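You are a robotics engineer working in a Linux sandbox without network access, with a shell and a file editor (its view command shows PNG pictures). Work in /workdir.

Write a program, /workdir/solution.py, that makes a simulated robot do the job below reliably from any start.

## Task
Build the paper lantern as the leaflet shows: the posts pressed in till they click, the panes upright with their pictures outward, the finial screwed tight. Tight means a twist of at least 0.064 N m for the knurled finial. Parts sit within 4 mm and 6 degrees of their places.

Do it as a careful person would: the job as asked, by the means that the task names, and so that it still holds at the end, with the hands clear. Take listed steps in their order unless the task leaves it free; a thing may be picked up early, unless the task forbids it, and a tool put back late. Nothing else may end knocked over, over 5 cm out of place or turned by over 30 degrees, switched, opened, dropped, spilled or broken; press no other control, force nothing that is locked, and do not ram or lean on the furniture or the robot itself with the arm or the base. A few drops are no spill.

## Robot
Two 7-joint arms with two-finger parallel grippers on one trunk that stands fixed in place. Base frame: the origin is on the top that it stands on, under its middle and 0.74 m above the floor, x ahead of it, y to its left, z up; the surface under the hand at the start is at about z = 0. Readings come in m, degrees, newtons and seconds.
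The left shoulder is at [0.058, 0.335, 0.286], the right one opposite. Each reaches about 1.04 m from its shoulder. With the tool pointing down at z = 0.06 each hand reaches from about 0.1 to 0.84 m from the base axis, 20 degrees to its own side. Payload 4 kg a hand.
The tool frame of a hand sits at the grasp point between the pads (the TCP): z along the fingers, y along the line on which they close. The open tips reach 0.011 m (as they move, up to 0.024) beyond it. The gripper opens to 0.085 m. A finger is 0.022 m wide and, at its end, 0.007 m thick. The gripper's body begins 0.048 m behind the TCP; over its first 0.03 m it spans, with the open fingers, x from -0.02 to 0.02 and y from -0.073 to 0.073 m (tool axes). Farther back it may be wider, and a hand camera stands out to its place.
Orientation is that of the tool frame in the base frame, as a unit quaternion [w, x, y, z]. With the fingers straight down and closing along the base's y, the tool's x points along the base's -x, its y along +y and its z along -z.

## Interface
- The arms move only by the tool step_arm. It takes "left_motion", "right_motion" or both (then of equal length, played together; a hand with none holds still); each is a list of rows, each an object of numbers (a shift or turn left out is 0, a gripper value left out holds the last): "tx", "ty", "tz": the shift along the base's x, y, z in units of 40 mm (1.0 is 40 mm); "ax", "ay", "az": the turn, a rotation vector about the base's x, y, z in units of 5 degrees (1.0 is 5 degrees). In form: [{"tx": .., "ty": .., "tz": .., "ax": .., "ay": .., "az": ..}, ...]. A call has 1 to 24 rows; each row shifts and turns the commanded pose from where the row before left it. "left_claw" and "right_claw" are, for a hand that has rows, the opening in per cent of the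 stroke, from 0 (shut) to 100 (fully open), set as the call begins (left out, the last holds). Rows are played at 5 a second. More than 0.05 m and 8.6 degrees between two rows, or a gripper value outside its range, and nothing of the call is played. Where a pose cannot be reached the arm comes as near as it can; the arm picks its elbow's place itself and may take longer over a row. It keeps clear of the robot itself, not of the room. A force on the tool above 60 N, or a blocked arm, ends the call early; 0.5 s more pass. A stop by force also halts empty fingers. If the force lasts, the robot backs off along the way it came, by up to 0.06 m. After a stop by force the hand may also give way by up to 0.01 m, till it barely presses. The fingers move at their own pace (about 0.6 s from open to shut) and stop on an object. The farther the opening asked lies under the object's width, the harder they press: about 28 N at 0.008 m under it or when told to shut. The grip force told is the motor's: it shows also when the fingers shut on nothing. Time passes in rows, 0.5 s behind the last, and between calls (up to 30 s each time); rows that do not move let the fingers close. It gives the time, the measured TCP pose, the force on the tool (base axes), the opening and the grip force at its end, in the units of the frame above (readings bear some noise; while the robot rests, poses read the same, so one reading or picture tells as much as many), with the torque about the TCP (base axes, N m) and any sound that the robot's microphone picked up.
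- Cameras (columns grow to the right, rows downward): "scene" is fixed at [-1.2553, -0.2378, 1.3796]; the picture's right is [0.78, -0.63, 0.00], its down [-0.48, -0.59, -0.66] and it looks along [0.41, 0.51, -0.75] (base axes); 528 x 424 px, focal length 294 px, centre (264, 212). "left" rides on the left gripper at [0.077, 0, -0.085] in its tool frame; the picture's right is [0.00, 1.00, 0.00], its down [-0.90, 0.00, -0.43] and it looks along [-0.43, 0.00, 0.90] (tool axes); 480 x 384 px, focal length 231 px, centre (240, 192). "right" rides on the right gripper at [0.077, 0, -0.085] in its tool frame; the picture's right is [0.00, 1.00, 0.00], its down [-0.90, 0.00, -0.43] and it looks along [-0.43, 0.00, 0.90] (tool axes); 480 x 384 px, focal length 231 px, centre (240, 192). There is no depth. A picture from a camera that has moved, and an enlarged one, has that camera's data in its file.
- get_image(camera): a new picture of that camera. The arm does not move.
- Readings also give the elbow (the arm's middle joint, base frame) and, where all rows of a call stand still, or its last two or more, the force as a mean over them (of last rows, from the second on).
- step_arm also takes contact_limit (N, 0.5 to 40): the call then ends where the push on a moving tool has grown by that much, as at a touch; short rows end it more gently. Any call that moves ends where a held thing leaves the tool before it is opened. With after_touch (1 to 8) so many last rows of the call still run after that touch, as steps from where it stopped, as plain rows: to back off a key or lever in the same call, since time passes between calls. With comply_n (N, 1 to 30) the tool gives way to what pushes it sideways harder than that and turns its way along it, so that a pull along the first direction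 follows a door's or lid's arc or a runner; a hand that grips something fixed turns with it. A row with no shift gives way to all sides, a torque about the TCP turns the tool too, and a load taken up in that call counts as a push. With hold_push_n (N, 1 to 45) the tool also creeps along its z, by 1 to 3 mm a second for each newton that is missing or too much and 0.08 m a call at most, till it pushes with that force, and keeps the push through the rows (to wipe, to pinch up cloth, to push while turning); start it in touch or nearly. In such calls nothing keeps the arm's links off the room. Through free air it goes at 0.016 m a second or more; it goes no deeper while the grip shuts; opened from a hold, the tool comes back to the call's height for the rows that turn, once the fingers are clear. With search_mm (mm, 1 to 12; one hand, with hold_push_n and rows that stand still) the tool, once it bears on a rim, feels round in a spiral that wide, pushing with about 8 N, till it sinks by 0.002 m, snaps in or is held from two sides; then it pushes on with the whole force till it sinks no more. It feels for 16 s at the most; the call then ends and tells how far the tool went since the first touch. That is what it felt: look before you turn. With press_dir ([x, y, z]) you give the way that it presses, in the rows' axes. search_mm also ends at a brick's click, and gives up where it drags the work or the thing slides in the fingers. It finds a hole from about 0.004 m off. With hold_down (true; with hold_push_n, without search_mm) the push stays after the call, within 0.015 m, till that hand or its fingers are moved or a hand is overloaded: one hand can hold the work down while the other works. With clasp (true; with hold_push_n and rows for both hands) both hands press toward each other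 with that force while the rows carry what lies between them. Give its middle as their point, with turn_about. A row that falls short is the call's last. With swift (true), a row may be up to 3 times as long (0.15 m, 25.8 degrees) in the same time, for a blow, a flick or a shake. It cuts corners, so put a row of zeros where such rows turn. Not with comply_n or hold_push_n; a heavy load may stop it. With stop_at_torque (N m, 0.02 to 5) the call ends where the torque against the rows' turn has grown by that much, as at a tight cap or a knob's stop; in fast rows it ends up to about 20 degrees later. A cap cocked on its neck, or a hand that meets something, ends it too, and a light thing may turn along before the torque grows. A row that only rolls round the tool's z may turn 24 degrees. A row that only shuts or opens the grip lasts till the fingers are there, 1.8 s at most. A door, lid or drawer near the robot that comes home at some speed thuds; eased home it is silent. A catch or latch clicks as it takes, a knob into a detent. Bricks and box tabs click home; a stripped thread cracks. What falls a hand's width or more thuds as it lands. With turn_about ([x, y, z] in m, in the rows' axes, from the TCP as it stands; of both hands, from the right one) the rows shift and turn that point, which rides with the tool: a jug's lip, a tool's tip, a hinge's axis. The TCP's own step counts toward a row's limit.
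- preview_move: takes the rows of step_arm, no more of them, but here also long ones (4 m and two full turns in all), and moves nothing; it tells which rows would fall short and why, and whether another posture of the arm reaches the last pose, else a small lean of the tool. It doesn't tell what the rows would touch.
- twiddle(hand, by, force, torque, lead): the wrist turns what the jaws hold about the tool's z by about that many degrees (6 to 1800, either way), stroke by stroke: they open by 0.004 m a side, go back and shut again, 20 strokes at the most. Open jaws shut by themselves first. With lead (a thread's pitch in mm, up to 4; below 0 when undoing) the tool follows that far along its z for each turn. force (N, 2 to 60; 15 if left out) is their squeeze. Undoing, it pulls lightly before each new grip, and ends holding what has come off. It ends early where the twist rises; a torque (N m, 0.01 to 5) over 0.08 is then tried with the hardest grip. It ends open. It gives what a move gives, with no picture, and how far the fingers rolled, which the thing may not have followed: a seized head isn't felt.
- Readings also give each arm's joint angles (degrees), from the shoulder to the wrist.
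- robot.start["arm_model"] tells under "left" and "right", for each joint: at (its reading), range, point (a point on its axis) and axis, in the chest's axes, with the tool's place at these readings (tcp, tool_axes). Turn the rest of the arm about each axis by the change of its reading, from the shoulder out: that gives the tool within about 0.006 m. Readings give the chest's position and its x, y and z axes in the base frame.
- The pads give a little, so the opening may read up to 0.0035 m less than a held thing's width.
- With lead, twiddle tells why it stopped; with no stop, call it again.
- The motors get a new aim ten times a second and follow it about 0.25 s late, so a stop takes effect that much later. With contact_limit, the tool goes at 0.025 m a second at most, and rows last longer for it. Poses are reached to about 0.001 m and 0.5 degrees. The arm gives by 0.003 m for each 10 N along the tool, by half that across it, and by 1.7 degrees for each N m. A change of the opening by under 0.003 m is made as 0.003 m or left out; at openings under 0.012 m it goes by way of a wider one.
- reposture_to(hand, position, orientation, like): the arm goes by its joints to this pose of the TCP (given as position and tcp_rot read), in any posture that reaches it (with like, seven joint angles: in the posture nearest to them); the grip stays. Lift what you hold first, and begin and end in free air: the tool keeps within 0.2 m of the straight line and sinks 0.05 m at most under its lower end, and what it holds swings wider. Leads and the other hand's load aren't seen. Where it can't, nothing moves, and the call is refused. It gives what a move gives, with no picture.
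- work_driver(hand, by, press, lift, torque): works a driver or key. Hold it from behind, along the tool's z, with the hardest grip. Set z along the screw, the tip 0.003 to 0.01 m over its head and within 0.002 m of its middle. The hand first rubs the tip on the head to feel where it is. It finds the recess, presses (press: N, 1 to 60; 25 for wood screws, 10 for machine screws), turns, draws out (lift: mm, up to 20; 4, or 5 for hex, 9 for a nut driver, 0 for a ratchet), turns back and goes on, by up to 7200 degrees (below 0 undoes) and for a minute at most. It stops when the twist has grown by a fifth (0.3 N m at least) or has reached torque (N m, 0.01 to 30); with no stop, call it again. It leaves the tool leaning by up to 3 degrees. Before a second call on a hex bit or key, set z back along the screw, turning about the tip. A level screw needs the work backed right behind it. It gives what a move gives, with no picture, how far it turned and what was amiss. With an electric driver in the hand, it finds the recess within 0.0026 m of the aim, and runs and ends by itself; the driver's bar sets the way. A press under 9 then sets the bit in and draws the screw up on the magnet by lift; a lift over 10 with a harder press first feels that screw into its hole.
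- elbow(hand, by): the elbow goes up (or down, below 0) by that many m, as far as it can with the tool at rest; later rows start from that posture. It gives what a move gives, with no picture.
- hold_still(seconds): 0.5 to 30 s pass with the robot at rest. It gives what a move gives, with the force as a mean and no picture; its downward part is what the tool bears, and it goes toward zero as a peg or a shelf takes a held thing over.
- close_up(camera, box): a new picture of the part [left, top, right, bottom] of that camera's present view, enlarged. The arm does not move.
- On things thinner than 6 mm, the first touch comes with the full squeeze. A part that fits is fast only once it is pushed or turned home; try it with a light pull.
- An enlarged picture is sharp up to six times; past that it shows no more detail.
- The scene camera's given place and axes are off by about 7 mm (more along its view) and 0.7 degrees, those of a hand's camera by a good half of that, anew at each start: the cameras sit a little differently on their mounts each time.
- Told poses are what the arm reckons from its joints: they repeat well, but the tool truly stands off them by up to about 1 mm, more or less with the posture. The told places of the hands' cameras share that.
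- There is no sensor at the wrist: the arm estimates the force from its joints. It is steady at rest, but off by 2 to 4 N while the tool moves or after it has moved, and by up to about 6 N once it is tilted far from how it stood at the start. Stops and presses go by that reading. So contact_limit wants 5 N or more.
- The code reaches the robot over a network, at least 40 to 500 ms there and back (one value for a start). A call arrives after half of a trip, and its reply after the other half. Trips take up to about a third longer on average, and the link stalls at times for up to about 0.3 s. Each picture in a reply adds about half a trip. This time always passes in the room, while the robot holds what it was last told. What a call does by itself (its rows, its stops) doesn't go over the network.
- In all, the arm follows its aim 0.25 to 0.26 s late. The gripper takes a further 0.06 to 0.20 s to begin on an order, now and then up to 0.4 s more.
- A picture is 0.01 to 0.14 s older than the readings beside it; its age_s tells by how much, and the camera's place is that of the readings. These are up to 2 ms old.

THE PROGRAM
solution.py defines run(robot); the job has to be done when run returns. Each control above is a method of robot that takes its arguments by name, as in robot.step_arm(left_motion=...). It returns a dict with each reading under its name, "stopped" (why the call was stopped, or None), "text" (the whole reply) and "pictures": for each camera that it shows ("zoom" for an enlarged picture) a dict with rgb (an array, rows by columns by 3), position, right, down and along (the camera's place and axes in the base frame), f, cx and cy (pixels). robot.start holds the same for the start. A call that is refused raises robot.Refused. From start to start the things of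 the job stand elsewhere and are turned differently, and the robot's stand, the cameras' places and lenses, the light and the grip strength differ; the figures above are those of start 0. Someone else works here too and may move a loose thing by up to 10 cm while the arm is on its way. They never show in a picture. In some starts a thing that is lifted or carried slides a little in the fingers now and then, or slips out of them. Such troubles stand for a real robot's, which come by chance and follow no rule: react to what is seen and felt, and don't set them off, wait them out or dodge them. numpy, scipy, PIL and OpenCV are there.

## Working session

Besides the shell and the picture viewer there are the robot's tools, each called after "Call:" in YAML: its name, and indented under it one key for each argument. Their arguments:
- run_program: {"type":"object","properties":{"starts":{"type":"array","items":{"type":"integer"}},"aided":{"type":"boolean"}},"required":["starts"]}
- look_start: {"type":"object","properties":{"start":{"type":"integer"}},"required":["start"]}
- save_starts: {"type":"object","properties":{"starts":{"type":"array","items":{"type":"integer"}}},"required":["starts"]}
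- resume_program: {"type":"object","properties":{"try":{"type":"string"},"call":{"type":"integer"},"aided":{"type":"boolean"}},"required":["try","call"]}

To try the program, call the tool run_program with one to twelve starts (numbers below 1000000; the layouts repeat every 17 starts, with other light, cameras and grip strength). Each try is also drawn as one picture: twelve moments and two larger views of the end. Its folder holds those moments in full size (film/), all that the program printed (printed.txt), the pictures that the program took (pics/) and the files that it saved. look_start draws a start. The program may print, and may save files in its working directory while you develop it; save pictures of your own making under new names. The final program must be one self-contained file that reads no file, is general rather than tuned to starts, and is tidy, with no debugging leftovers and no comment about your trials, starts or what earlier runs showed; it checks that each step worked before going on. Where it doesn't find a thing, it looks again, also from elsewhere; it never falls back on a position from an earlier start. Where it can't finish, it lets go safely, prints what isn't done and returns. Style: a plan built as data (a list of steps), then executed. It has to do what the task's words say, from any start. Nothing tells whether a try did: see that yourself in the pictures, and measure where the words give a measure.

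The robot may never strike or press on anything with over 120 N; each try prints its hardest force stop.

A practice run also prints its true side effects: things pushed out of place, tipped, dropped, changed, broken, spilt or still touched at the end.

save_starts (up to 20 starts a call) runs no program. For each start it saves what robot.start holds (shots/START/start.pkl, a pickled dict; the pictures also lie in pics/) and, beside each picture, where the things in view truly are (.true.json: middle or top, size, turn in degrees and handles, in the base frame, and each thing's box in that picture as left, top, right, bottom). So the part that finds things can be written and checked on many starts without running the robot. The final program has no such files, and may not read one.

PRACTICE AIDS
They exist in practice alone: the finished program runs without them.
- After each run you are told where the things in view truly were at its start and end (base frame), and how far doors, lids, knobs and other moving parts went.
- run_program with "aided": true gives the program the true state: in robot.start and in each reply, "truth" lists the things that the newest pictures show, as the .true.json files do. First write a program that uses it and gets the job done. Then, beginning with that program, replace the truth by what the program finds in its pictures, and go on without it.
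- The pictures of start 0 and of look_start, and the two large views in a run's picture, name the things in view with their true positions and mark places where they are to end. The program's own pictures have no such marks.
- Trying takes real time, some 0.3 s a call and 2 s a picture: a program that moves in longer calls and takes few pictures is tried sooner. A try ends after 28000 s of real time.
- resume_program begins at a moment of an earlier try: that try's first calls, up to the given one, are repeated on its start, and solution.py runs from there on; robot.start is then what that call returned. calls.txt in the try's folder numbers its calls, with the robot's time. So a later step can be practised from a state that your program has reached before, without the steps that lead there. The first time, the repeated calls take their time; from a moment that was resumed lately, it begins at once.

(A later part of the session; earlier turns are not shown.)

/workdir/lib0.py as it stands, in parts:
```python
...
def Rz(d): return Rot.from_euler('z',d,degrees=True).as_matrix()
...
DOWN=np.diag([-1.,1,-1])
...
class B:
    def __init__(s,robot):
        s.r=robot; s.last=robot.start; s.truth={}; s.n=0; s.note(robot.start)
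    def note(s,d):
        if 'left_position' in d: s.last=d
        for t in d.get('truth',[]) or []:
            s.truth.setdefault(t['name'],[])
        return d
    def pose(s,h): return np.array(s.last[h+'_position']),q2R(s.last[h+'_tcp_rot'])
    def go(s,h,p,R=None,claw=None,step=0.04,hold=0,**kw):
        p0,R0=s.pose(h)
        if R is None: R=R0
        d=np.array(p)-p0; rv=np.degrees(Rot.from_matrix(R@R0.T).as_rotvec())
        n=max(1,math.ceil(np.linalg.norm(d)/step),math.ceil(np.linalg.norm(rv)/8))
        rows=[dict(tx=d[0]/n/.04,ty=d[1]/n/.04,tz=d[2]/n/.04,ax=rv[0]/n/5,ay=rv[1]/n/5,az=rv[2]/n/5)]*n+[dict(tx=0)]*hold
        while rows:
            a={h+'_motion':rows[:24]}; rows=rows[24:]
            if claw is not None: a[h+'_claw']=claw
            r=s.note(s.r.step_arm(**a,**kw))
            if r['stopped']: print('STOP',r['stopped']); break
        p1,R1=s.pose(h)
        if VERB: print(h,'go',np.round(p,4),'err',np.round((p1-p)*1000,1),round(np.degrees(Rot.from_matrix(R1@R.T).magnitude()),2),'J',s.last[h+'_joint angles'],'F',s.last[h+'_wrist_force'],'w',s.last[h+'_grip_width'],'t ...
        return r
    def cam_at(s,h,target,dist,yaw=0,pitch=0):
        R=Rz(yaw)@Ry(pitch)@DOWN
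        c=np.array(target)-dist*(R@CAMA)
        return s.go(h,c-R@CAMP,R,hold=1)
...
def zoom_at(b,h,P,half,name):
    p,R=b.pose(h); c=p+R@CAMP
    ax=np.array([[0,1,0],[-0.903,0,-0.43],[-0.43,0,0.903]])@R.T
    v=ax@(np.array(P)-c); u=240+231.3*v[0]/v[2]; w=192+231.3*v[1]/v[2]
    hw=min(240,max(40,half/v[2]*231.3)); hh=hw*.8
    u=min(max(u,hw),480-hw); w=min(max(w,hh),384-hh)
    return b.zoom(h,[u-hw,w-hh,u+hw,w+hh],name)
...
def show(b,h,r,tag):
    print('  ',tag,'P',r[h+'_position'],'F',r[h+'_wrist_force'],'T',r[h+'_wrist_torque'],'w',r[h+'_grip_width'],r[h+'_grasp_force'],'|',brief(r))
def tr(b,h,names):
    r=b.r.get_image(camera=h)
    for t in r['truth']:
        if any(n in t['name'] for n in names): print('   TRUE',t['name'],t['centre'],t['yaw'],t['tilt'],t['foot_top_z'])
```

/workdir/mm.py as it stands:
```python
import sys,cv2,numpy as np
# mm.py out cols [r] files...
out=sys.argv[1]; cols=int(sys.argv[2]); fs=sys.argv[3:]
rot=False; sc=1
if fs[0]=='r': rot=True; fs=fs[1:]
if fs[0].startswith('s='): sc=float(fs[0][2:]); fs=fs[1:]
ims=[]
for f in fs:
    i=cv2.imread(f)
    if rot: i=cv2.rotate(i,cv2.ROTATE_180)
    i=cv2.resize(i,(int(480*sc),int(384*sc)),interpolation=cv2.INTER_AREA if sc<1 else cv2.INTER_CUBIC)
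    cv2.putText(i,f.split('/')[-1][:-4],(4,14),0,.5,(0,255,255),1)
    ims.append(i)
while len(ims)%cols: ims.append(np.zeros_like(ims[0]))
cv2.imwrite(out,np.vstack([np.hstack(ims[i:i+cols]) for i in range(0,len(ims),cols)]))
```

```bash
cd /workdir; grep -v "rack" runs/006_start2/printed.txt | cut -c1-900
```

```text
right hand would fall short: row 3 (row 3: joint 4 at its end (1 is at the shoulder); short by 0.119 m and 0.0 degrees; no clear posture reaches the last pose from here; it does with the tool turned by [-21.0, 21.0, 0.0] degrees about the base axes)
   grip P [0.2525, -0.2363, 0.1255] F [0.9, 2.7, 0.2] T [-0.48, 0.1, 0.07] w 0.018 32.8 | time: 8.8 | right joints allow a turn about the tool's z of: [350.0, -110.0]
   hover P [0.3452, 0.0462, 0.1468] F [1.5, 0.2, -1.6] T [0.04, 0.22, -0.07] w 0.018 32.5 | time: 17.4 | right joints allow a turn about the tool's z of: [360.0, -100.0]
   TRUE grooved post [0.196, -0.26, 0.069] -67.0 0 [0.01, 0.128]
   TRUE grooved post [0.345, 0.046, 0.089] -90.0 0 [0.03, 0.148]
   TRUE grooved post [0.22, -0.315, 0.069] -67.0 0 [0.01, 0.128]
   TRUE grooved post [0.275, -0.291, 0.069] -67.0 0 [0.01, 0.128]
   TRUE lantern base [0.3, 0.0, 0.013] -90.0 0 [0.0, 0.026]
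STOP stopped in row 5 (right hand): the force on the tool changed by as much as was asked; the commanded pose now lies on the row's line, as far along as the tool got
   down P [0.3451, 0.0454, 0.1411] F [0.4, 0.2, 0.0] T [-0.09, 0.0, -0.06] w 0.018 32.7 | time: 19.4 | right joints allow a turn about the tool's z of: [360.0, -100.0] | stopped in row 5 (right hand): the force on the tool changed by as much as was asked; the commanded pose now lies on the row's line, as far along as the tool got
   search P [0.3446, 0.0466, 0.1321] F [1.1, 2.8, 0.3] T [-0.6, 0.19, -0.06] w 0.018 33.1 | time: 22.4 | right joints allow a turn about the tool's z of: [360.0, -100.0] | the right tool went since the first touch: [-0.0007, 0.0007, -0.0094] | stopped in row 4 (right hand): it sank and bears again, or is held from two sides; the commanded pose is now the measured one
   push10 P [0.3451, 0.047, 0.1319] F [-0.1, 1.0, 9.1] T [-0.59, 0.16, -0.04] w 0.018 32.7 | time: 24.3 | right joints allow a turn about the tool's z of: [360.0, -100.0]
   push20 P [0.3452, 0.0458, 0.1303] F [0.2, -4.7, 19.1] T [-0.32, 0.3, -0.04] w 0.018 32.6 | time: 26.2 | right joints allow a turn about the tool's z of: [360.0, -100.0] | heard: snap
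   push30 P [0.3464, 0.0456, 0.113] F [0.4, -4.8, 16.7] T [-0.2, 0.28, 0.01] w 0.018 32.5 | time: 28.1 | right joints allow a turn about the tool's z of: [360.0, -100.0]
   push40 P [0.3467, 0.0455, 0.0841] F [-1.0, -6.4, 25.0] T [-0.21, -0.02, 0.12] w 0.018 32.6 | time: 29.9 | right joints allow a turn about the tool's z of: [360.0, -100.0]
   open P [0.3467, 0.0454, 0.0842] F [-0.4, 0.5, 0.4] T [-0.07, 0.0, -0.02] w 0.038 0.1 | time: 32.3 | right joints allow a turn about the tool's z of: [360.0, -100.0]
   TRUE grooved post [0.196, -0.26, 0.069] -67.0 0 [0.01, 0.128]
   TRUE grooved post [0.345, 0.045, 0.073] -90.0 0 [0.014, 0.132]
   TRUE grooved post [0.22, -0.315, 0.069] -67.0 0 [0.01, 0.128]
   TRUE grooved post [0.275, -0.291, 0.069] -67.0 0 [0.01, 0.128]
   TRUE lantern base [0.3, 0.0, 0.013] -90.0 0 [0.0, 0.026]
   grip P [0.2749, -0.2912, 0.1253] F [1.1, 2.2, -0.7] T [-0.41, 0.16, -0.05] w 0.018 32.9 | time: 41.6 | right joints allow a turn about the tool's z of: [360.0, -90.0]
   hover P [0.3462, -0.0448, 0.1449] F [1.0, -1.0, -0.4] T [0.15, 0.2, -0.03] w 0.018 32.8 | time: 48.5 | right joints allow a turn about the tool's z of: [360.0, -100.0]
   TRUE grooved post [0.196, -0.26, 0.069] -67.0 0 [0.01, 0.128]
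   TRUE grooved post [0.345, 0.045, 0.073] -90.0 0 [0.014, 0.132]
   TRUE grooved post [0.22, -0.315, 0.069] -67.0 0 [0.01, 0.128]
   TRUE grooved post [0.347, -0.045, 0.089] -89.0 0 [0.03, 0.148]
   TRUE lantern base [0.3, 0.0, 0.013] -90.0 0 [0.0, 0.026]
STOP stopped in row 5 (right hand): the force on the tool changed by as much as was asked; the commanded pose now lies on the row's line, as far along as the tool got
   down P [0.3463, -0.0442, 0.1412] F [2.0, 0.6, 1.5] T [-0.19, 0.32, -0.14] w 0.018 33.0 | time: 50.5 | right joints allow a turn about the tool's z of: [360.0, -100.0] | stopped in row 5 (right hand): the force on the tool changed by as much as was asked; the commanded pose now lies on the row's line, as far along as the tool got
   search P [0.3449, -0.0446, 0.129] F [1.2, 0.2, 0.3] T [-0.07, 0.1, 0.02] w 0.018 31.8 | time: 53.0 | right joints allow a turn about the tool's z of: [360.0, -100.0] | the right tool went since the first touch: [-0.0016, -0.0009, -0.0118] | heard: snap | stopped in row 4 (right hand): it sank and bears again, or is held from two sides; the commanded pose is now the measured one
   push10 P [0.3448, -0.0445, 0.129] F [-0.5, -2.2, 11.5] T [-0.13, 0.19, 0.02] w 0.018 32.6 | time: 55.0 | right joints allow a turn about the tool's z of: [360.0, -100.0]
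   push20 P [0.3447, -0.0445, 0.1289] F [-1.9, -4.3, 20.9] T [-0.15, 0.22, 0.04] w 0.018 32.4 | time: 56.9 | right joints allow a turn about the tool's z of: [360.0, -100.0]
   push30 P [0.3462, -0.0445, 0.1107] F [0.3, -2.5, 16.6] T [-0.18, 0.15, 0.03] w 0.018 32.2 | time: 58.8 | right joints allow a turn about the tool's z of: [360.0, -100.0]
   push40 P [0.3465, -0.0446, 0.0841] F [-1.4, -3.9, 25.8] T [-0.37, 0.27, 0.1] w 0.018 32.6 | time: 60.6 | right joints allow a turn about the tool's z of: [360.0, -100.0]
   open P [0.3462, -0.045, 0.0842] F [2.0, 0.7, -0.9] T [-0.13, 0.26, -0.07] w 0.038 0.1 | time: 62.9 | right joints allow a turn about the tool's z of: [360.0, -100.0]
   TRUE grooved post [0.196, -0.26, 0.069] -67.0 0 [0.01, 0.128]
   TRUE grooved post [0.345, 0.045, 0.073] -90.0 0 [0.014, 0.132]
   TRUE grooved post [0.22, -0.315, 0.069] -67.0 0 [0.01, 0.128]
   TRUE grooved post [0.345, -0.045, 0.073] -90.0 0 [0.014, 0.132]
   TRUE lantern base [0.3, 0.0, 0.013] -90.0 0 [0.0, 0.026]
   grip P [0.1958, -0.2603, 0.125] F [0.6, 0.2, 1.2] T [-0.04, 0.15, -0.02] w 0.018 32.6 | time: 79.1 | left joints allow a turn about the tool's z of: [60.0, -190.0]
   hover P [0.2552, 0.0466, 0.1468] F [0.6, -0.7, 0.3] T [0.05, 0.11, -0.11] w 0.018 33.1 | time: 86.4 | left joints allow a turn about the tool's z of: [220.0, -260.0]
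   TRUE grooved post [0.256, 0.046, 0.091] -90.0 1 [0.032, 0.15]
   TRUE grooved post [0.345, 0.045, 0.073] -90.0 0 [0.014, 0.132]
   TRUE grooved post [0.22, -0.314, 0.069] -67.0 0 [0.01, 0.128]
   TRUE grooved post [0.345, -0.045, 0.073] -90.0 0 [0.014, 0.132]
   TRUE lantern base [0.3, 0.0, 0.013] -90.0 0 [0.0, 0.026]
STOP stopped in row 6 (left hand): the force on the tool changed by as much as was asked; the commanded pose now lies on the row's line, as far along as the tool got
   down P [0.2551, 0.0463, 0.14] F [0.9, -1.1, 1.6] T [0.06, 0.17, -0.11] w 0.018 32.3 | time: 88.5 | left joints allow a turn about the tool's z of: [220.0, -260.0] | stopped in row 6 (left hand): the force on the tool changed by as much as was asked; the commanded pose now lies on the row's line, as far along as the tool got
   search P [0.2546, 0.0451, 0.1288] F [1.8, 0.9, 0.8] T [-0.2, 0.25, -0.03] w 0.018 32.5 | time: 91.2 | left joints allow a turn about the tool's z of: [220.0, -260.0] | the left tool went since the first touch: [-0.0003, -0.0009, -0.0107] | heard: snap | stopped in row 4 (left hand): it sank and bears again, or is held from two sides; the commanded pose is now the measured one
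   push10 P [0.2547, 0.0451, 0.1288] F [0.6, 3.1, 10.2] T [-0.13, 0.32, -0.1] w 0.018 33.0 | time: 93.1 | left joints allow a turn about the tool's z of: [220.0, -270.0]
   push20 P [0.2547, 0.0451, 0.1288] F [-0.9, 5.1, 19.8] T [-0.05, 0.36, -0.06] w 0.018 33.4 | time: 95.0 | left joints allow a turn about the tool's z of: [210.0, -270.0]
   push30 P [0.255, 0.0432, 0.1126] F [-1.4, 0.5, 18.1] T [-0.16, 0.36, -0.09] w 0.018 32.6 | time: 96.9 | left joints allow a turn about the tool's z of: [210.0, -270.0]
   push40 P [0.2549, 0.0428, 0.0845] F [-1.9, 0.5, 17.1] T [-0.05, 0.15, -0.11] w 0.018 32.7 | time: 98.8 | left joints allow a turn about the tool's z of: [210.0, -270.0]
   open P [0.2548, 0.0427, 0.0845] F [0.6, 0.1, 1.0] T [-0.06, 0.14, -0.12] w 0.038 0.0 | time: 101.1 | left joints allow a turn about the tool's z of: [210.0, -270.0]
   TRUE grooved post [0.255, 0.045, 0.073] -90.0 0 [0.014, 0.132]
   TRUE grooved post [0.345, 0.045, 0.073] -90.0 0 [0.014, 0.132]
   TRUE grooved post [0.22, -0.314, 0.069] -67.0 0 [0.01, 0.128]
   TRUE grooved post [0.345, -0.045, 0.073] -90.0 0 [0.014, 0.132]
   TRUE lantern base [0.3, 0.0, 0.013] -90.0 0 [0.0, 0.026]
   grip P [0.2204, -0.3149, 0.1259] F [0.0, 0.7, 2.4] T [-0.29, 0.25, -0.16] w 0.018 32.8 | time: 111.8 | left joints allow a turn about the tool's z of: [200.0, -180.0]
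   hover P [0.2567, -0.0433, 0.1457] F [-0.1, -0.9, 1.7] T [0.01, -0.04, -0.06] w 0.018 32.8 | time: 119.1 | left joints allow a turn about the tool's z of: [210.0, -250.0]
   TRUE grooved post [0.255, 0.045, 0.073] -90.0 0 [0.014, 0.132]
   TRUE grooved post [0.345, 0.045, 0.073] -90.0 0 [0.014, 0.132]
   TRUE grooved post [0.257, -0.042, 0.089] -90.0 0 [0.03, 0.148]
   TRUE grooved post [0.345, -0.045, 0.073] -90.0 0 [0.014, 0.132]
   TRUE lantern base [0.3, 0.0, 0.013] -90.0 0 [0.0, 0.026]
STOP stopped in row 5 (left hand): the force on the tool changed by as much as was asked; the commanded pose now lies on the row's line, as far along as the tool got
   down P [0.2564, -0.0429, 0.1418] F [1.0, 0.3, 0.6] T [-0.09, 0.1, -0.12] w 0.018 33.1 | time: 121.1 | left joints allow a turn about the tool's z of: [210.0, -250.0] | stopped in row 5 (left hand): the force on the tool changed by as much as was asked; the commanded pose now lies on the row's line, as far along as the tool got
   search P [0.2582, -0.0445, 0.1403] F [-2.4, 1.6, 8.5] T [0.07, 0.49, -0.18] w 0.018 32.9 | time: 138.3 | left joints allow a turn about the tool's z of: [210.0, -250.0] | the left tool went since the first touch: [0.0014, -0.0011, -0.0016]
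   push10 P [0.2588, -0.0451, 0.1401] F [-2.7, 1.9, 10.8] T [-0.09, 0.55, -0.09] w 0.018 32.5 | time: 140.2 | left joints allow a turn about the tool's z of: [210.0, -250.0]
   push20 P [0.2591, -0.0478, 0.1391] F [-3.4, -0.3, 19.9] T [-0.14, 0.53, -0.11] w 0.018 33.7 | time: 142.1 | left joints allow a turn about the tool's z of: [210.0, -250.0]
   push30 P [0.2584, -0.0486, 0.1255] F [-4.3, -3.0, 21.0] T [0.01, 0.63, -0.03] w 0.018 33.4 | time: 144.0 | left joints allow a turn about the tool's z of: [210.0, -250.0]
   push40 P [0.2568, -0.0471, 0.0959] F [-5.4, -0.9, 19.5] T [-0.1, 0.34, -0.12] w 0.018 32.9 | time: 145.9 | left joints allow a turn about the tool's z of: [210.0, -250.0]
   open P [0.2566, -0.0469, 0.0959] F [0.3, 0.0, 0.0] T [0.06, 0.11, -0.09] w 0.038 0.1 | time: 148.0 | left joints allow a turn about the tool's z of: [210.0, -250.0]
   TRUE grooved post [0.255, 0.045, 0.073] -90.0 0 [0.014, 0.132]
   TRUE grooved post [0.345, 0.045, 0.073] -90.0 0 [0.014, 0.132]
   TRUE grooved post [0.25, -0.118, 0.02] 91.0 102 [-0.001, 0.042]
   TRUE grooved post [0.345, -0.045, 0.073] -90.0 0 [0.014, 0.132]
   TRUE lantern base [0.3, 0.0, 0.013] -90.0 0 [0.0, 0.026]
```

```bash
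cd /workdir; cat lib0.py > solution.py; cat >> solution.py <<'E'
def run(robot):
    b=B(robot); h='right'
    b.go('left',[0.35,0.3,0.33],DOWN)
    T=np.array([0.3,0,0.15])
    b.go(h,T,DOWN)
    def rep(tag):
        p,R=b.pose(h); print(tag,np.round((p-T)*1000,1),np.round(np.degrees(Rot.from_matrix(R@DOWN.T).as_rotvec()),2),b.last['time'],b.last[h+'_wrist_force'])
    rep('arrive')
    for i in range(3):
        b.note(robot.step_arm(right_motion=[dict(tx=0)])); rep('zero')
    b.note(robot.hold_still(seconds=1)); rep('still')
    for i in range(5):
        p,R=b.pose(h); d=(T-p)/.04; rv=np.degrees(Rot.from_matrix(DOWN@R.T).as_rotvec())/5
        b.note(robot.step_arm(right_motion=[dict(tx=d[0],ty=d[1],tz=d[2],ax=rv[0],ay=rv[1],az=rv[2]),dict(tx=0)])); rep('corr')
    for i in range(5):
        b.note(robot.step_arm(right_motion=[dict(tx=0.0003/.04),dict(tx=0)])); rep('+0.3x')
    for i in range(4):
        b.note(robot.step_arm(right_motion=[dict(ty=-0.0003/.04),dict(tx=0)])); rep('-0.3y')
    for i in range(6):
        b.note(robot.step_arm(right_motion=[dict(tz=-0.003/.04),dict(tx=0)])); rep('-3z')
    print(b.last['text'])
    print({k:v for k,v in b.last.items() if k not in('text','truth')})
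    n=0
    for h,yaws in(('right',(30,-45,-120,-190)),('left',(-30,45,120,190))):
        for k,y in enumerate(yaws):
            for dist,pitch in ((0.2,5),(0.30,20)):
                b.cam_at(h,[0.3,0,0.026],dist,y,pitch)
                b.note(robot.hold_still(seconds=.5))
                zoom_at(b,h,[0.3,0,0.026],0.11,'cal%02d'%n); n+=1
        b.go(h,b.pose(h)[0]+[0,0,.1]); 
        b.go(h,[0.3,-0.3 if h=='right' else .3,0.35],Rz(-90 if h=='right' else 90)@DOWN)
E
```

```text
(no output)
```

Call:
run_program:
  starts: [2]
  aided: true

```text
start 2: the program ran to its end; ended at 102 s after 78 calls; force stops 0; side effects: none; picture: runs/007_start2/film.png
truly, at the start (base frame, m): battery tea light middle [0.421, -0.313, 0.019], turned 31.0 degrees; star pane middle [0.301, 0.34, 0.058], turned -75.0 degrees; tree pane middle [0.26, 0.208, 0.058], turned -75.0 degrees; moon pane middle [0.23, 0.32, 0.058], turned -75.0 degrees; house pane middle [0.337, 0.229, 0.058], turned -75.0 degrees; lantern roof middle [0.405, -0.2, 0.029], turned -90.0 degrees; grooved post middle [0.196, -0.26, 0.069], turned -67.0 degrees; grooved post middle [0.251, -0.236, 0.069], turned -67.0 degrees; grooved post middle [0.22, -0.315, 0.069], turned -67.0 degrees; grooved post middle [0.275, -0.291, 0.069], turned -67.0 degrees; knurled finial middle [0.43, 0.017, 0.012], turned 55.0 degrees; leaflet middle [0.604, -0.02, 0.133], turned -90.0 degrees; post rack middle [0.236, -0.275, 0.011], turned -67.0 degrees; lantern base middle [0.3, 0.0, 0.013], turned -90.0 degrees; folded pink t-shirt middle [0.539, 0.335, 0.031], turned 91.0 degrees; folded pink t-shirt middle [0.54, 0.344, 0.01], turned 89.0 degrees
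truly, at the end (base frame, m): battery tea light middle [0.421, -0.313, 0.019], turned 31.0 degrees; star pane middle [0.301, 0.34, 0.058], turned -75.0 degrees; tree pane middle [0.26, 0.208, 0.058], turned -75.0 degrees; moon pane middle [0.23, 0.32, 0.058], turned -75.0 degrees; house pane middle [0.337, 0.229, 0.058], turned -75.0 degrees; lantern roof middle [0.405, -0.2, 0.029], turned -90.0 degrees; grooved post middle [0.196, -0.26, 0.069], turned -67.0 degrees; grooved post middle [0.251, -0.236, 0.069], turned -67.0 degrees; grooved post middle [0.22, -0.315, 0.069], turned -67.0 degrees; grooved post middle [0.275, -0.291, 0.069], turned -67.0 degrees; knurled finial middle [0.43, 0.017, 0.012], turned 55.0 degrees; pane rack middle [0.281, 0.274, 0.011], turned -75.0 degrees; post rack middle [0.236, -0.275, 0.011], turned -67.0 degrees; folded pink t-shirt middle [0.539, 0.335, 0.031], turned 91.0 degrees; folded pink t-shirt middle [0.54, 0.344, 0.01], turned 89.0 degrees
 [ 0.4 -0.4  0.8] [0.11 0.   0.  ] 18.5 [0.2, 0.4, 1.2]
+0.3x [ 0.4 -0.4  0.8] [0.11 0.   0.  ] 19.6 [0.1, 0.4, 1.1]
+0.3x [ 1.2 -0.2  0.5] [0.11 0.   0.  ] 20.6 [0.2, 0.1, 0.5]
+0.3x [ 1.2 -0.2  0.6] [0.11 0.   0.  ] 21.7 [0.2, 0.2, 0.5]
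-0.3y [ 1.2 -0.2  0.6] [0.11 0.   0.  ] 22.9 [0.2, 0.0, 0.4]
-0.3y [ 1.2 -0.2  0.6] [0.11 0.   0.  ] 23.9 [0.3, 0.1, 0.4]
-0.3y [ 1.4 -1.4  0.7] [ 0.11 -0.11  0.  ] 25.0 [0.3, 1.5, 0.1]
-0.3y [ 1.3 -1.4  0.6] [0.11 0.   0.  ] 26.1 [0.3, 1.4, 0.2]
-3z [ 1.5 -1.  -2.8] [0. 0. 0.] 27.2 [1.1, 1.2, -0.4]
-3z [ 1.6 -1.  -5.3] [0. 0. 0.] 28.3 [-0.3, 0.4, -0.5]
-3z [ 0.9 -1.2 -9. ] [0. 0. 0.] 29.4 [1.0, 1.7, -1.6]
-3z [  1.3  -0.6 -11.7] [0.11 0.   0.  ] 30.5 [0.6, 0.2, -0.6]
-3z [  1.4  -0.9 -14.5] [0.11 0.   0.  ] 31.6 [0.5, -0.6, -2.3]
-3z [  1.2  -0.9 -17.6] [0. 0. 0.] 32.7 [1.7, 0.3, 0.5]
time: 32.7
left_position: [0.3499, 0.2996, 0.3294]
left_tcp_rot: [0.0, -0.001, 1.0, 0.0]
left_wrist_force: [-0.1, -0.3, 0.2]
left_wrist_torque: [-0.06, 0.0, -0.14]
left_grip_width: 0.0852
left_grasp_force: 0.1
left_joint angles: [-10.6, -1.7, -15.6, 104.0, -0.5, 77.6, 175.0]
left_elbow: [0.0448, 0.3329, 0.7061]
right_position: [0.3012, -0.0009, 0.1324]
right_tcp_rot: [0.0, 0.0, 1.0, 0.0]
right_wrist_force: [1.7, 0.3, 0.5]
right_wrist_torque: [-0.09, 0.24, -0.07]
right_grip_width: 0.0852
right_grasp_force: 0.1
right_joint angles: [13.0, 44.1, -65.4, 107.3, 46.5, 60.6, 82.2]
right_elbow: [0.3431, -0.2741, 0.5919]
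right joints allow a turn about the tool's z of: [360.0, -110.0]
chest position: [-0.0001, 0.0, 0.2859]
chest axes: [[1.0, 0.0, 0.0], [0.0, 1.0, 0.0], [0.0, 0.0, 1.0]]
{'stopped': None, 'time': 32.7, 'left_position': [0.3499, 0.2996, 0.3294], 'left_tcp_rot': [0.0, -0.001, 1.0, 0.0], 'left_wrist_force': [-0.1, -0.3, 0.2], 'left_wrist_torque': [-0.06, 0.0, -0.14], 'left_grip_width': 0.0852, 'left_grasp_force': 0.1, 'left_joint angles': [-10.6, -1.7, -15.6, 104.0, -0.5, 77.6, 175.0], 'left_elbow': [0.0448, 0.3329, 0.7061], 'right_position': [0.3012, -0.0009, 0.1324], 'right_tcp_rot': [0.0, 0.0, 1.0, 0.0], 'right_wrist_force': [1.7, 0.3, 0.5], 'right_wrist_torque': [-0.09, 0.24, -0.07], 'right_grip_width': 0.0852, 'right_grasp_force': 0.1, 'right_joint angles': [13.0, 44.1, -65.4, 107.3, 46.5, 60.6, 82.2], 'right_elbow': [0.3431, -0.2741, 0.5919], "right joints allow a turn about the tool's z of": [360.0, -110.0], 'chest position': [-0.0001, 0.0, 0.2859], 'chest axes': [[1.0, 0.0, 0.0], [0.0, 1.0, 0.0], [0.0, 0.0, 1.0]], 'pictures': {}}
```

```bash
cd /workdir; head -24 runs/007_start2/printed.txt | cut -c1-300; cd runs/007_start2; python3 ../../mm.py ../../my/a.png 4 r s=0.7 cal0[0-3].png cal0[89].png cal1[01].png
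```

```text
arrive [ 0.3 -0.7 -0.2] [ 0.11 -0.11  0.  ] 5.6 [0.3, -0.9, 0.9]
zero [-1.1  0.  -0.4] [0.11 0.   0.  ] 7.3 [0.4, 0.1, 0.4]
zero [-1.  -0.1 -0.3] [0.11 0.   0.  ] 8.2 [0.3, 0.1, 0.3]
zero [-1.  -0.1 -0.3] [0.11 0.   0.  ] 9.1 [0.3, 0.1, 0.3]
still [-1.  -0.1 -0.3] [0.11 0.   0.  ] 10.7 [0.3, 0.1, 0.3]
corr [-0.1  0.  -0.4] [0.11 0.   0.  ] 11.8 [0.0, 0.5, 0.9]
corr [0.  0.3 0.9] [ 0.11 -0.11  0.  ] 12.9 [-0.9, 0.4, 1.2]
corr [ 0.3 -0.1 -0.4] [-0.46 -0.11  0.  ] 14.0 [2.6, 2.1, 0.0]
corr [ 0.4 -0.2 -0.4] [0.   0.46 0.  ] 15.1 [1.8, 0.1, 0.5]
corr [ 0.4 -0.4  0.9] [ 0.11 -0.11  0.  ] 16.3 [0.1, 0.4, 1.2]
+0.3x [ 0.4 -0.4  0.8] [0.11 0.   0.  ] 17.4 [0.1, 0.4, 1.2]
+0.3x [ 0.4 -0.4  0.8] [0.11 0.   0.  ] 18.5 [0.2, 0.4, 1.2]
+0.3x [ 0.4 -0.4  0.8] [0.11 0.   0.  ] 19.6 [0.1, 0.4, 1.1]
+0.3x [ 1.2 -0.2  0.5] [0.11 0.   0.  ] 20.6 [0.2, 0.1, 0.5]
+0.3x [ 1.2 -0.2  0.6] [0.11 0.   0.  ] 21.7 [0.2, 0.2, 0.5]
-0.3y [ 1.2 -0.2  0.6] [0.11 0.   0.  ] 22.9 [0.2, 0.0, 0.4]
-0.3y [ 1.2 -0.2  0.6] [0.11 0.   0.  ] 23.9 [0.3, 0.1, 0.4]
-0.3y [ 1.4 -1.4  0.7] [ 0.11 -0.11  0.  ] 25.0 [0.3, 1.5, 0.1]
-0.3y [ 1.3 -1.4  0.6] [0.11 0.   0.  ] 26.1 [0.3, 1.4, 0.2]
-3z [ 1.5 -1.  -2.8] [0. 0. 0.] 27.2 [1.1, 1.2, -0.4]
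-3z [ 1.6 -1.  -5.3] [0. 0. 0.] 28.3 [-0.3, 0.4, -0.5]
-3z [ 0.9 -1.2 -9. ] [0. 0. 0.] 29.4 [1.0, 1.7, -1.6]
-3z [  1.3  -0.6 -11.7] [0.11 0.   0.  ] 30.5 [0.6, 0.2, -0.6]
-3z [  1.4  -0.9 -14.5] [0.11 0.   0.  ] 31.6 [0.5, -0.6, -2.3]
```

View /workdir/my/a.png

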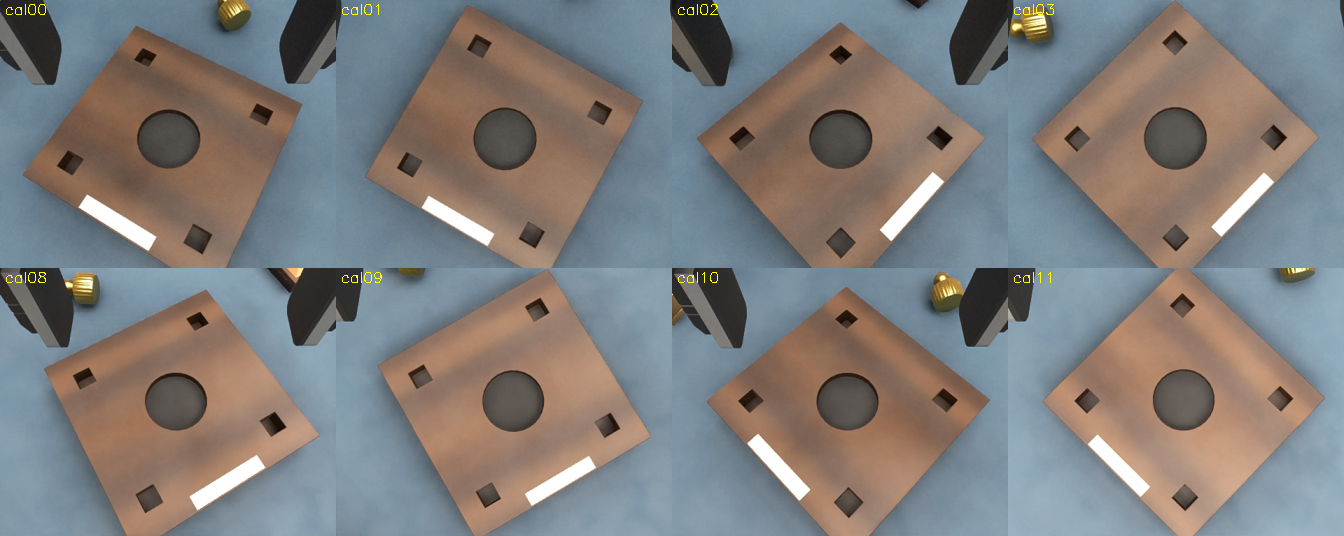

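```bash
cd /workdir; python3 - <<'E'
s=open('lib0.py').read()
s=s.replace("s.r=robot;","s.cmd={}; s.r=robot;")
s=s.replace("p0,R0=s.pose(h)\n        if R is None","p0,R0=s.cmd.get(h) or s.pose(h)\n        if R is None")
s=s.replace("            if r['stopped']: print('STOP',r['stopped']); break","            s.cmd[h]=(np.array(p,float),R)\n            if r['stopped']: s.cmd[h]=None; break")
s+='''
def push(b,h,f,rows=4,**kw):
    r=b.note(b.r.step_arm(**{h+'_motion':[dict(tx=0)]*rows},hold_push_n=f,**kw)); b.cmd[h]=None; return r
def claw(b,h,c,rows=3):
    return b.note(b.r.step_arm(**{h+'_motion':[dict(tx=0)]*rows,h+'_claw':c}))
def brief(r):
    return ' | '.join(l for l in r['text'].split('\\n') if not l.startswith(('left','right','chest','truth')))[:150]
'''
open('lib0.py','w').write(s)
E
cat lib0.py > solution.py; cat >> solution.py <<'E'
def run(robot):
    b=B(robot)
    b.go('left',[0.35,0.25,0.33],DOWN)
    c=np.array([0.2356,-0.2754,0]); h='right'
    for k,((i,j),(u,v)) in enumerate(zip([(1,1),(1,-1),(-1,1),(-1,-1)],[(1,1),(1,-1),(-1,1),(-1,-1)])):
        R=Rz(23)@DOWN; p=c+Rz(23)@np.array([i*.03,j*.03,0])
        if k==2:
            b.go('right',[0.421,-0.313,0.2],DOWN,claw=65); zoom_at(b,h,[0.421,-0.313,0.02],0.04,'tea0')
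            b.go('right',[0.421,-0.313,0.027],DOWN,step=.02,hold=1); r=claw(b,h,0,4); show(b,h,r,'tea')
            b.go('right',[0.421,-0.313,0.2],DOWN); zoom_at(b,h,[0.421,-0.313,0.19],0.04,'tea1')
            b.go('right',[0.3,0,0.2],DOWN); b.go('right',[0.3,0,0.06],DOWN,step=.02,hold=1); zoom_at(b,h,[0.3,0,0.04],0.04,'tea2')
            r=b.go('right',[0.3,0,0.035],DOWN,step=.002,contact_limit=6); show(b,h,r,'teadown')
            r=claw(b,h,60); b.go('right',[0.3,0,0.28],DOWN); tr(b,h,['tea','base'])
            b.go('right',[0.3,-0.6,0.35],DOWN)
        if k>=2: h='left'; R=Rz(113)@DOWN
        b.go(h,p+[0,0,0.28],R,claw=45)
        b.go(h,p+[0,0,0.125],R,step=0.02,hold=1)
        claw(b,h,0,4)
        b.go(h,p+[0,0,0.27],R,step=0.03,hold=1)
        q=np.array([0.3+u*.045,v*.045,0])
        R=DOWN if k<2 else Rz(90)@DOWN
        b.go(h,q+[0,0,0.27],R,step=0.03)
        r=b.go(h,q+[0,0,0.146],R,step=0.02,hold=2)
        zoom_at(b,h,q+[0,0,0.06],0.04,'post%d'%k)
        r=b.go(h,q+[0,0,0.127],R,step=0.002,contact_limit=6); show(b,h,r,'down')
        if r[h+'_position'][2]>0.138:
            r=push(b,h,14,search_mm=3); show(b,h,r,'search')
        if 'snap' not in r['text']:
            r=push(b,h,19); show(b,h,r,'push')
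        claw(b,h,45)
        b.go(h,q+[0,0,0.28],R,step=0.03,hold=1)
    tr(b,h,['post','base'])
    h='left'
    panes=[('house',[0.337,0.229],0),('moon',[0.23,0.32],90),('tree',[0.26,0.208],-90),('star',[0.301,0.34],180)]
    for name,p,face in panes:
        p=np.array(p+[0.]); 
        # picture normal at azimuth 195
        y0={'house':-75,'moon':105,'tree':105,'star':105}[name]
        y1=y0+{'house':165,'moon':-105,'tree':75,'star':-15}[name]
        if name=='moon':
            h='right'; b.go('left',[0.3,0.62,0.35],Rz(90)@DOWN); y0=-75; y1=-180
        elif name=='tree': b.go('right',[0.3,-0.3,0.33],Rz(-90)@DOWN); h='left'
        if name=='house': y0=105;y1=270
        R=Rz(y0)@DOWN
        b.go(h,p+[0,0,0.27],R,claw=25)
        zoom_at(b,h,p+[0,0,0.08],0.07,name+'0')
        b.go(h,p+[0,0,0.112],R,step=0.02,hold=1)
        r=claw(b,h,0,4); show(b,h,r,name)
        b.go(h,p+[0,0,0.27],R,step=0.03,hold=1)
        q=np.array([0.3,0,0])+Rz(face)@np.array([0.045,0,0])
        b.go(h,(p+q)/2+[0,0,.27],Rz((y0+y1)/2)@DOWN)
        R=Rz(y1)@DOWN
        r=b.go(h,q+[0,0,0.27],R); r=b.go(h,q+[0,0,0.245],R,hold=2); show(b,h,r,'hover')
        tr(b,h,[name])
        zoom_at(b,h,q+[0,0,0.14],0.07,name+'1')
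        zoom_at(b,h,q+[0,0,0.14]+R[:,0]*.04,0.02,name+'2')
        zoom_at(b,h,q+[0,0,0.24]+R[:,0]*.04,0.01,name+'3')
        r=b.go(h,q+[0,0,0.22],R,step=0.003,contact_limit=6); show(b,h,r,'down1')
        if r['stopped']:
            r=push(b,h,6,search_mm=3); show(b,h,r,'search')
        p1,R1=b.cmd.get(h) or b.pose(h)
        r=b.go(h,[p1[0],p1[1],0.129],R1,step=0.005,contact_limit=6); show(b,h,r,'down2')
        claw(b,h,20)
        b.go(h,q+[0,0,0.28],R,step=0.03,hold=1)
        tr(b,h,[name,'base'])
        b.go(h,(p+q)/2+[0,0,.28],Rz((y0+y1)/2)@DOWN)
    b.go('left',[0.3,0.3,0.33],Rz(90)@DOWN)
    h='right'
    b.go(h,[0.405,-0.2,0.2],DOWN,claw=70)
    b.go(h,[0.405,-0.2,0.056],DOWN,step=0.02,hold=1); claw(b,h,0,4)
    b.go(h,[0.405,-0.2,0.24],DOWN); b.go(h,[0.3,0,0.24],DOWN); b.go(h,[0.3,0,0.195],DOWN,step=.02,hold=1)
    zoom_at(b,h,[0.3,0,0.15],0.12,'roof1')
    r=b.go(h,[0.3,0,0.17],DOWN,step=.003,contact_limit=6); show(b,h,r,'roofdown')
    claw(b,h,70); b.go(h,[0.3,0,0.3],DOWN); tr(b,h,['roof','base','pane'])
    zoom_at(b,h,[0.3,0,0.15],0.12,'roof2')
E
```

```text
(no output)
```

Call:
run_program:
  starts: [2]
  aided: true

```text
start 2: the program ran to its end; ended at 335 s after 151 calls; force stops 0; side effects: none; picture: runs/008_start2/film.png
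truly, at the start (base frame, m): battery tea light middle [0.421, -0.313, 0.019], turned 31.0 degrees; star pane middle [0.301, 0.34, 0.058], turned -75.0 degrees; tree pane middle [0.26, 0.208, 0.058], turned -75.0 degrees; moon pane middle [0.23, 0.32, 0.058], turned -75.0 degrees; house pane middle [0.337, 0.229, 0.058], turned -75.0 degrees; lantern roof middle [0.405, -0.2, 0.029], turned -90.0 degrees; grooved post middle [0.196, -0.26, 0.069], turned -67.0 degrees; grooved post middle [0.251, -0.236, 0.069], turned -67.0 degrees; grooved post middle [0.22, -0.315, 0.069], turned -67.0 degrees; grooved post middle [0.275, -0.291, 0.069], turned -67.0 degrees; knurled finial middle [0.43, 0.017, 0.012], turned 55.0 degrees; leaflet middle [0.604, -0.02, 0.133], turned -90.0 degrees; post rack middle [0.236, -0.275, 0.011], turned -67.0 degrees; lantern base middle [0.3, 0.0, 0.013], turned -90.0 degrees; folded pink t-shirt middle [0.539, 0.335, 0.031], turned 91.0 degrees; folded pink t-shirt middle [0.54, 0.344, 0.01], turned 89.0 degrees
truly, at the end (base frame, m): battery tea light middle [0.299, 0.002, 0.039], turned 26.0 degrees; star pane middle [0.124, -0.035, 0.001], turned -75.0 degrees; tree pane middle [0.298, -0.199, 0.021], turned -22.0 degrees; moon pane middle [0.3, 0.046, 0.078], turned -180.0 degrees; house pane middle [0.284, -0.193, 0.017], turned -120.0 degrees; lantern roof middle [0.291, -0.102, 0.053], turned -102.0 degrees; grooved post middle [0.255, 0.045, 0.073], turned -90.0 degrees; grooved post middle [0.345, 0.045, 0.073], turned -90.0 degrees; grooved post middle [0.199, -0.172, 0.009], turned 73.0 degrees; grooved post middle [0.277, -0.037, 0.035], turned -100.0 degrees; knurled finial middle [0.43, 0.017, 0.012], turned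 55.0 degrees; pane rack middle [0.279, 0.273, 0.011], turned -74.0 degrees; lantern base middle [0.3, 0.0, 0.013], turned -90.0 degrees; folded pink t-shirt middle [0.539, 0.335, 0.031], turned 91.0 degrees; leaflet middle [0.604, -0.02, 0.133], turned -90.0 degrees; folded pink t-shirt middle [0.54, 0.344, 0.01], turned 89.0 degrees
0.0024 27.3 | time: 245.2 | the right tool went since the first touch: [-0.0012, -0.0008, -0.08]
   down2 P [0.2993, 0.045, 0.1335] F [2.2, 1.9, 0.0] T [-0.35, 0.34, -0.13] w 0.0024 26.9 | time: 247.4 | stopped in row 6 (right hand): the force on the tool changed by as much as was asked; the commanded pose now lies on the row's line, as 
   TRUE moon pane [0.3, 0.046, 0.078] -180.0 0 [0.026, 0.13]
   TRUE lantern base [0.3, 0.0, 0.013] -90.0 0 [0.0, 0.026]
   tree P [0.2591, 0.208, 0.1121] F [-0.5, -1.1, 0.2] T [0.09, -0.1, -0.19] w 0.0024 27.0 | time: 265.2
   hover P [0.2988, -0.0453, 0.2442] F [0.7, 0.0, 0.1] T [0.0, 0.09, -0.03] w 0.0024 26.9 | time: 272.2
   TRUE tree pane [0.299, -0.045, 0.19] 0.0 0 [0.138, 0.243]
   down1 P [0.2991, -0.0456, 0.2189] F [1.3, 0.1, 1.2] T [0.01, 0.21, -0.15] w 0.0024 26.9 | time: 276.1
   down2 P [0.2989, -0.0458, 0.1499] F [0.5, 0.0, 1.0] T [-0.09, 0.18, -0.02] w 0.0024 27.2 | time: 280.1 | stopped in row 16 (left hand): the force on the tool changed by as much as was asked; the commanded pose now lies on the row's line, as 
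   TRUE tree pane [0.302, -0.128, 0.013] 2.0 92 [0.001, 0.025]
   TRUE lantern base [0.3, 0.0, 0.013] -90.0 0 [0.0, 0.026]
   star P [0.3013, 0.3409, 0.1114] F [1.2, 0.4, 0.2] T [-0.13, 0.02, -0.08] w 0.0024 26.7 | time: 292.3
   hover P [0.2554, 0.0007, 0.2444] F [-0.7, -0.6, 0.4] T [-0.02, -0.14, 0.09] w 0.0024 27.3 | time: 300.6
   TRUE star pane [0.256, -0.001, 0.187] -90.0 0 [0.134, 0.239]
   down1 P [0.2554, 0.0005, 0.2194] F [0.2, -0.2, 0.5] T [0.02, 0.1, -0.11] w 0.0024 26.8 | time: 304.6
   down2 P [0.2555, 0.0004, 0.1543] F [0.3, 0.7, 0.0] T [-0.12, 0.05, -0.13] w 0.0024 27.1 | time: 308.4 | stopped in row 16 (left hand): the force on the tool changed by as much as was asked; the commanded pose now lies on the row's line, as 
   TRUE star pane [0.256, 0.0, 0.096] -90.0 2 [0.043, 0.149]
   TRUE lantern base [0.3, 0.0, 0.013] -90.0 0 [0.0, 0.026]
   roofdown P [0.3196, -0.029, 0.2252] F [-0.1, 0.8, 0.9] T [-0.25, 0.01, -0.07] w 0.032 32.3 | time: 331.1
   TRUE star pane [0.124, -0.035, 0.001] -75.0 90 [0.0, 0.002]
   TRUE tree pane [0.298, -0.199, 0.021] -22.0 66 [-0.001, 0.043]
   TRUE moon pane [0.3, 0.046, 0.078] -180.0 0 [0.026, 0.13]
   TRUE house pane [0.284, -0.193, 0.017] -120.0 90 [0.0, 0.034]
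   TRUE lantern roof [0.291, -0.102, 0.053] -102.0 19 [0.004, 0.101]
   TRUE pane rack [0.279, 0.273, 0.011] -74.0 0 [0.0, 0.022]
   TRUE lantern base [0.3, 0.0, 0.013] -90.0 0 [0.0, 0.026]
```

```bash
cd /workdir; grep -v "rack" runs/008_start2/printed.txt | sed 's/T \[[^]]*\]//' | cut -c1-190; tail -1 runs/008_start2/calls.txt
```

```text
   down P [0.3449, 0.0452, 0.1395] F [0.9, 0.8, 0.5]  w 0.018 32.6 | time: 17.8 | stopped in row 6 (right hand): the force on the tool changed by as much as was asked; the commanded pose now
   search P [0.3463, 0.0438, 0.1289] F [0.5, 3.9, 5.5]  w 0.018 32.9 | time: 35.6 | the right tool went since the first touch: [0.0011, -0.0014, -0.0012]
   push P [0.3443, 0.0451, 0.1271] F [-4.6, 4.2, 16.0]  w 0.018 33.0 | time: 37.1 | heard: snap
   down P [0.3472, -0.0488, 0.1311] F [1.6, 0.1, 0.8]  w 0.018 32.9 | time: 59.3 | stopped in row 5 (right hand): the force on the tool changed by as much as was asked; the commanded pose no
   push P [0.3477, -0.0487, 0.1311] F [-0.2, -0.8, 17.1]  w 0.018 32.4 | time: 60.8
   tea P [0.4199, -0.3126, 0.0232] F [-1.3, 1.5, 11.8]  w 0.0372 33.2 | time: 72.5
   teadown P [0.2995, 0.0004, 0.0492] F [0.8, 1.3, 1.8]  w 0.036 32.5 | time: 81.5 | stopped in row 4 (right hand): the force on the tool changed by as much as was asked; the commanded pose 
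   TRUE battery tea light [0.299, 0.002, 0.039] 26.0 0 [0.02, 0.058]
   TRUE lantern base [0.3, 0.0, 0.013] -90.0 0 [0.0, 0.026]
   down P [0.2552, 0.0449, 0.1412] F [1.2, 0.6, 0.9]  w 0.018 32.7 | time: 109.7 | stopped in row 6 (left hand): the force on the tool changed by as much as was asked; the commanded pose now
   search P [0.254, 0.0463, 0.1271] F [2.0, -0.4, 1.6]  w 0.018 32.7 | time: 121.4 | the left tool went since the first touch: [-0.0013, 0.0018, -0.0138] | heard: snap | stopped in row 4 (le
   down P [0.255, -0.0452, 0.1454] F [0.0, 0.3, 0.9]  w 0.018 32.6 | time: 141.3 | stopped in row 3 (left hand): the force on the tool changed by as much as was asked; the commanded pose now
   search P [0.2536, -0.0458, 0.1441] F [2.6, -2.1, 6.3]  w 0.018 33.1 | time: 158.6 | the left tool went since the first touch: [-0.0012, -0.0002, -0.0016]
   push P [0.2527, -0.0473, 0.1436] F [-0.2, -1.4, 19.3]  w 0.018 32.4 | time: 160.1
   TRUE grooved post [0.255, 0.045, 0.073] -90.0 0 [0.014, 0.132]
   TRUE grooved post [0.345, 0.045, 0.073] -90.0 0 [0.014, 0.132]
   TRUE grooved post [0.221, -0.127, 0.009] 109.0 90 [0.0, 0.018]
   TRUE grooved post [0.278, -0.037, 0.035] 172.0 90 [0.026, 0.044]
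   TRUE lantern base [0.3, 0.0, 0.013] -90.0 0 [0.0, 0.026]
   house P [0.3356, 0.2316, 0.1014] F [0.3, -0.4, 1.2]  w 0.0024 26.8 | time: 171.8
   hover P [0.3449, 0.0031, 0.2343] F [1.1, 0.0, 1.2]  w 0.0024 26.8 | time: 181.0
   TRUE house pane [0.345, 0.005, 0.191] 90.0 1 [0.139, 0.243]
   down1 P [0.3452, 0.0027, 0.227] F [0.1, -0.5, 0.5]  w 0.0024 26.8 | time: 184.3 | stopped in row 6 (left hand): the force on the tool changed by as much as was asked; the commanded pose n
   search P [0.3442, 0.0024, 0.2238] F [1.1, -1.2, 7.5]  w 0.0024 27.1 | time: 201.6 | the left tool went since the first touch: [-0.0012, -0.0001, -0.003]
   down2 P [0.3449, 0.0013, 0.223] F [1.3, -0.3, 0.4]  w 0.0024 26.6 | time: 202.8 | stopped in row 3 (left hand): the force on the tool changed by as much as was asked; the commanded pose n
   TRUE house pane [0.291, -0.123, 0.014] -94.0 104 [0.0, 0.027]
   TRUE lantern base [0.3, 0.0, 0.013] -90.0 0 [0.0, 0.026]
   moon P [0.2302, 0.3199, 0.114] F [-0.9, 0.1, 2.8]  w 0.0024 27.0 | time: 223.5
   hover P [0.3007, 0.0451, 0.2451] F [2.8, 1.9, 0.5]  w 0.0024 26.8 | time: 231.4
   TRUE moon pane [0.302, 0.045, 0.19] -180.0 0 [0.137, 0.242]
   down1 P [0.3003, 0.045, 0.2376] F [-0.7, 0.1, 0.1]  w 0.0024 26.7 | time: 234.8 | stopped in row 5 (right hand): the force on the tool changed by as much as was asked; the commanded pose 
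   search P [0.299, 0.0448, 0.1575] F [1.3, 0.2, 0.6]  w 0.0024 27.3 | time: 245.2 | the right tool went since the first touch: [-0.0012, -0.0008, -0.08]
   down2 P [0.2993, 0.045, 0.1335] F [2.2, 1.9, 0.0]  w 0.0024 26.9 | time: 247.4 | stopped in row 6 (right hand): the force on the tool changed by as much as was asked; the commanded pose n
   TRUE moon pane [0.3, 0.046, 0.078] -180.0 0 [0.026, 0.13]
   TRUE lantern base [0.3, 0.0, 0.013] -90.0 0 [0.0, 0.026]
   tree P [0.2591, 0.208, 0.1121] F [-0.5, -1.1, 0.2]  w 0.0024 27.0 | time: 265.2
   hover P [0.2988, -0.0453, 0.2442] F [0.7, 0.0, 0.1]  w 0.0024 26.9 | time: 272.2
   TRUE tree pane [0.299, -0.045, 0.19] 0.0 0 [0.138, 0.243]
   down1 P [0.2991, -0.0456, 0.2189] F [1.3, 0.1, 1.2]  w 0.0024 26.9 | time: 276.1
   down2 P [0.2989, -0.0458, 0.1499] F [0.5, 0.0, 1.0]  w 0.0024 27.2 | time: 280.1 | stopped in row 16 (left hand): the force on the tool changed by as much as was asked; the commanded pose
   TRUE tree pane [0.302, -0.128, 0.013] 2.0 92 [0.001, 0.025]
   TRUE lantern base [0.3, 0.0, 0.013] -90.0 0 [0.0, 0.026]
   star P [0.3013, 0.3409, 0.1114] F [1.2, 0.4, 0.2]  w 0.0024 26.7 | time: 292.3
   hover P [0.2554, 0.0007, 0.2444] F [-0.7, -0.6, 0.4]  w 0.0024 27.3 | time: 300.6
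   TRUE star pane [0.256, -0.001, 0.187] -90.0 0 [0.134, 0.239]
   down1 P [0.2554, 0.0005, 0.2194] F [0.2, -0.2, 0.5]  w 0.0024 26.8 | time: 304.6
   down2 P [0.2555, 0.0004, 0.1543] F [0.3, 0.7, 0.0]  w 0.0024 27.1 | time: 308.4 | stopped in row 16 (left hand): the force on the tool changed by as much as was asked; the commanded pose 
   TRUE star pane [0.256, 0.0, 0.096] -90.0 2 [0.043, 0.149]
   TRUE lantern base [0.3, 0.0, 0.013] -90.0 0 [0.0, 0.026]
   roofdown P [0.3196, -0.029, 0.2252] F [-0.1, 0.8, 0.9]  w 0.032 32.3 | time: 331.1
   TRUE star pane [0.124, -0.035, 0.001] -75.0 90 [0.0, 0.002]
   TRUE tree pane [0.298, -0.199, 0.021] -22.0 66 [-0.001, 0.043]
   TRUE moon pane [0.3, 0.046, 0.078] -180.0 0 [0.026, 0.13]
   TRUE house pane [0.284, -0.193, 0.017] -120.0 90 [0.0, 0.034]
   TRUE lantern roof [0.291, -0.102, 0.053] -102.0 19 [0.004, 0.101]
   TRUE lantern base [0.3, 0.0, 0.013] -90.0 0 [0.0, 0.026]
151 334.9 s close_up
```

```bash
cd /workdir/runs/008_start2; python3 ../../mm.py ../../my/a.png 3 r post0.png post2.png tea1.png moon0.png moon1.png moon2.png moon3.png tree2.png tree3.png
```

```text
(no output)
```

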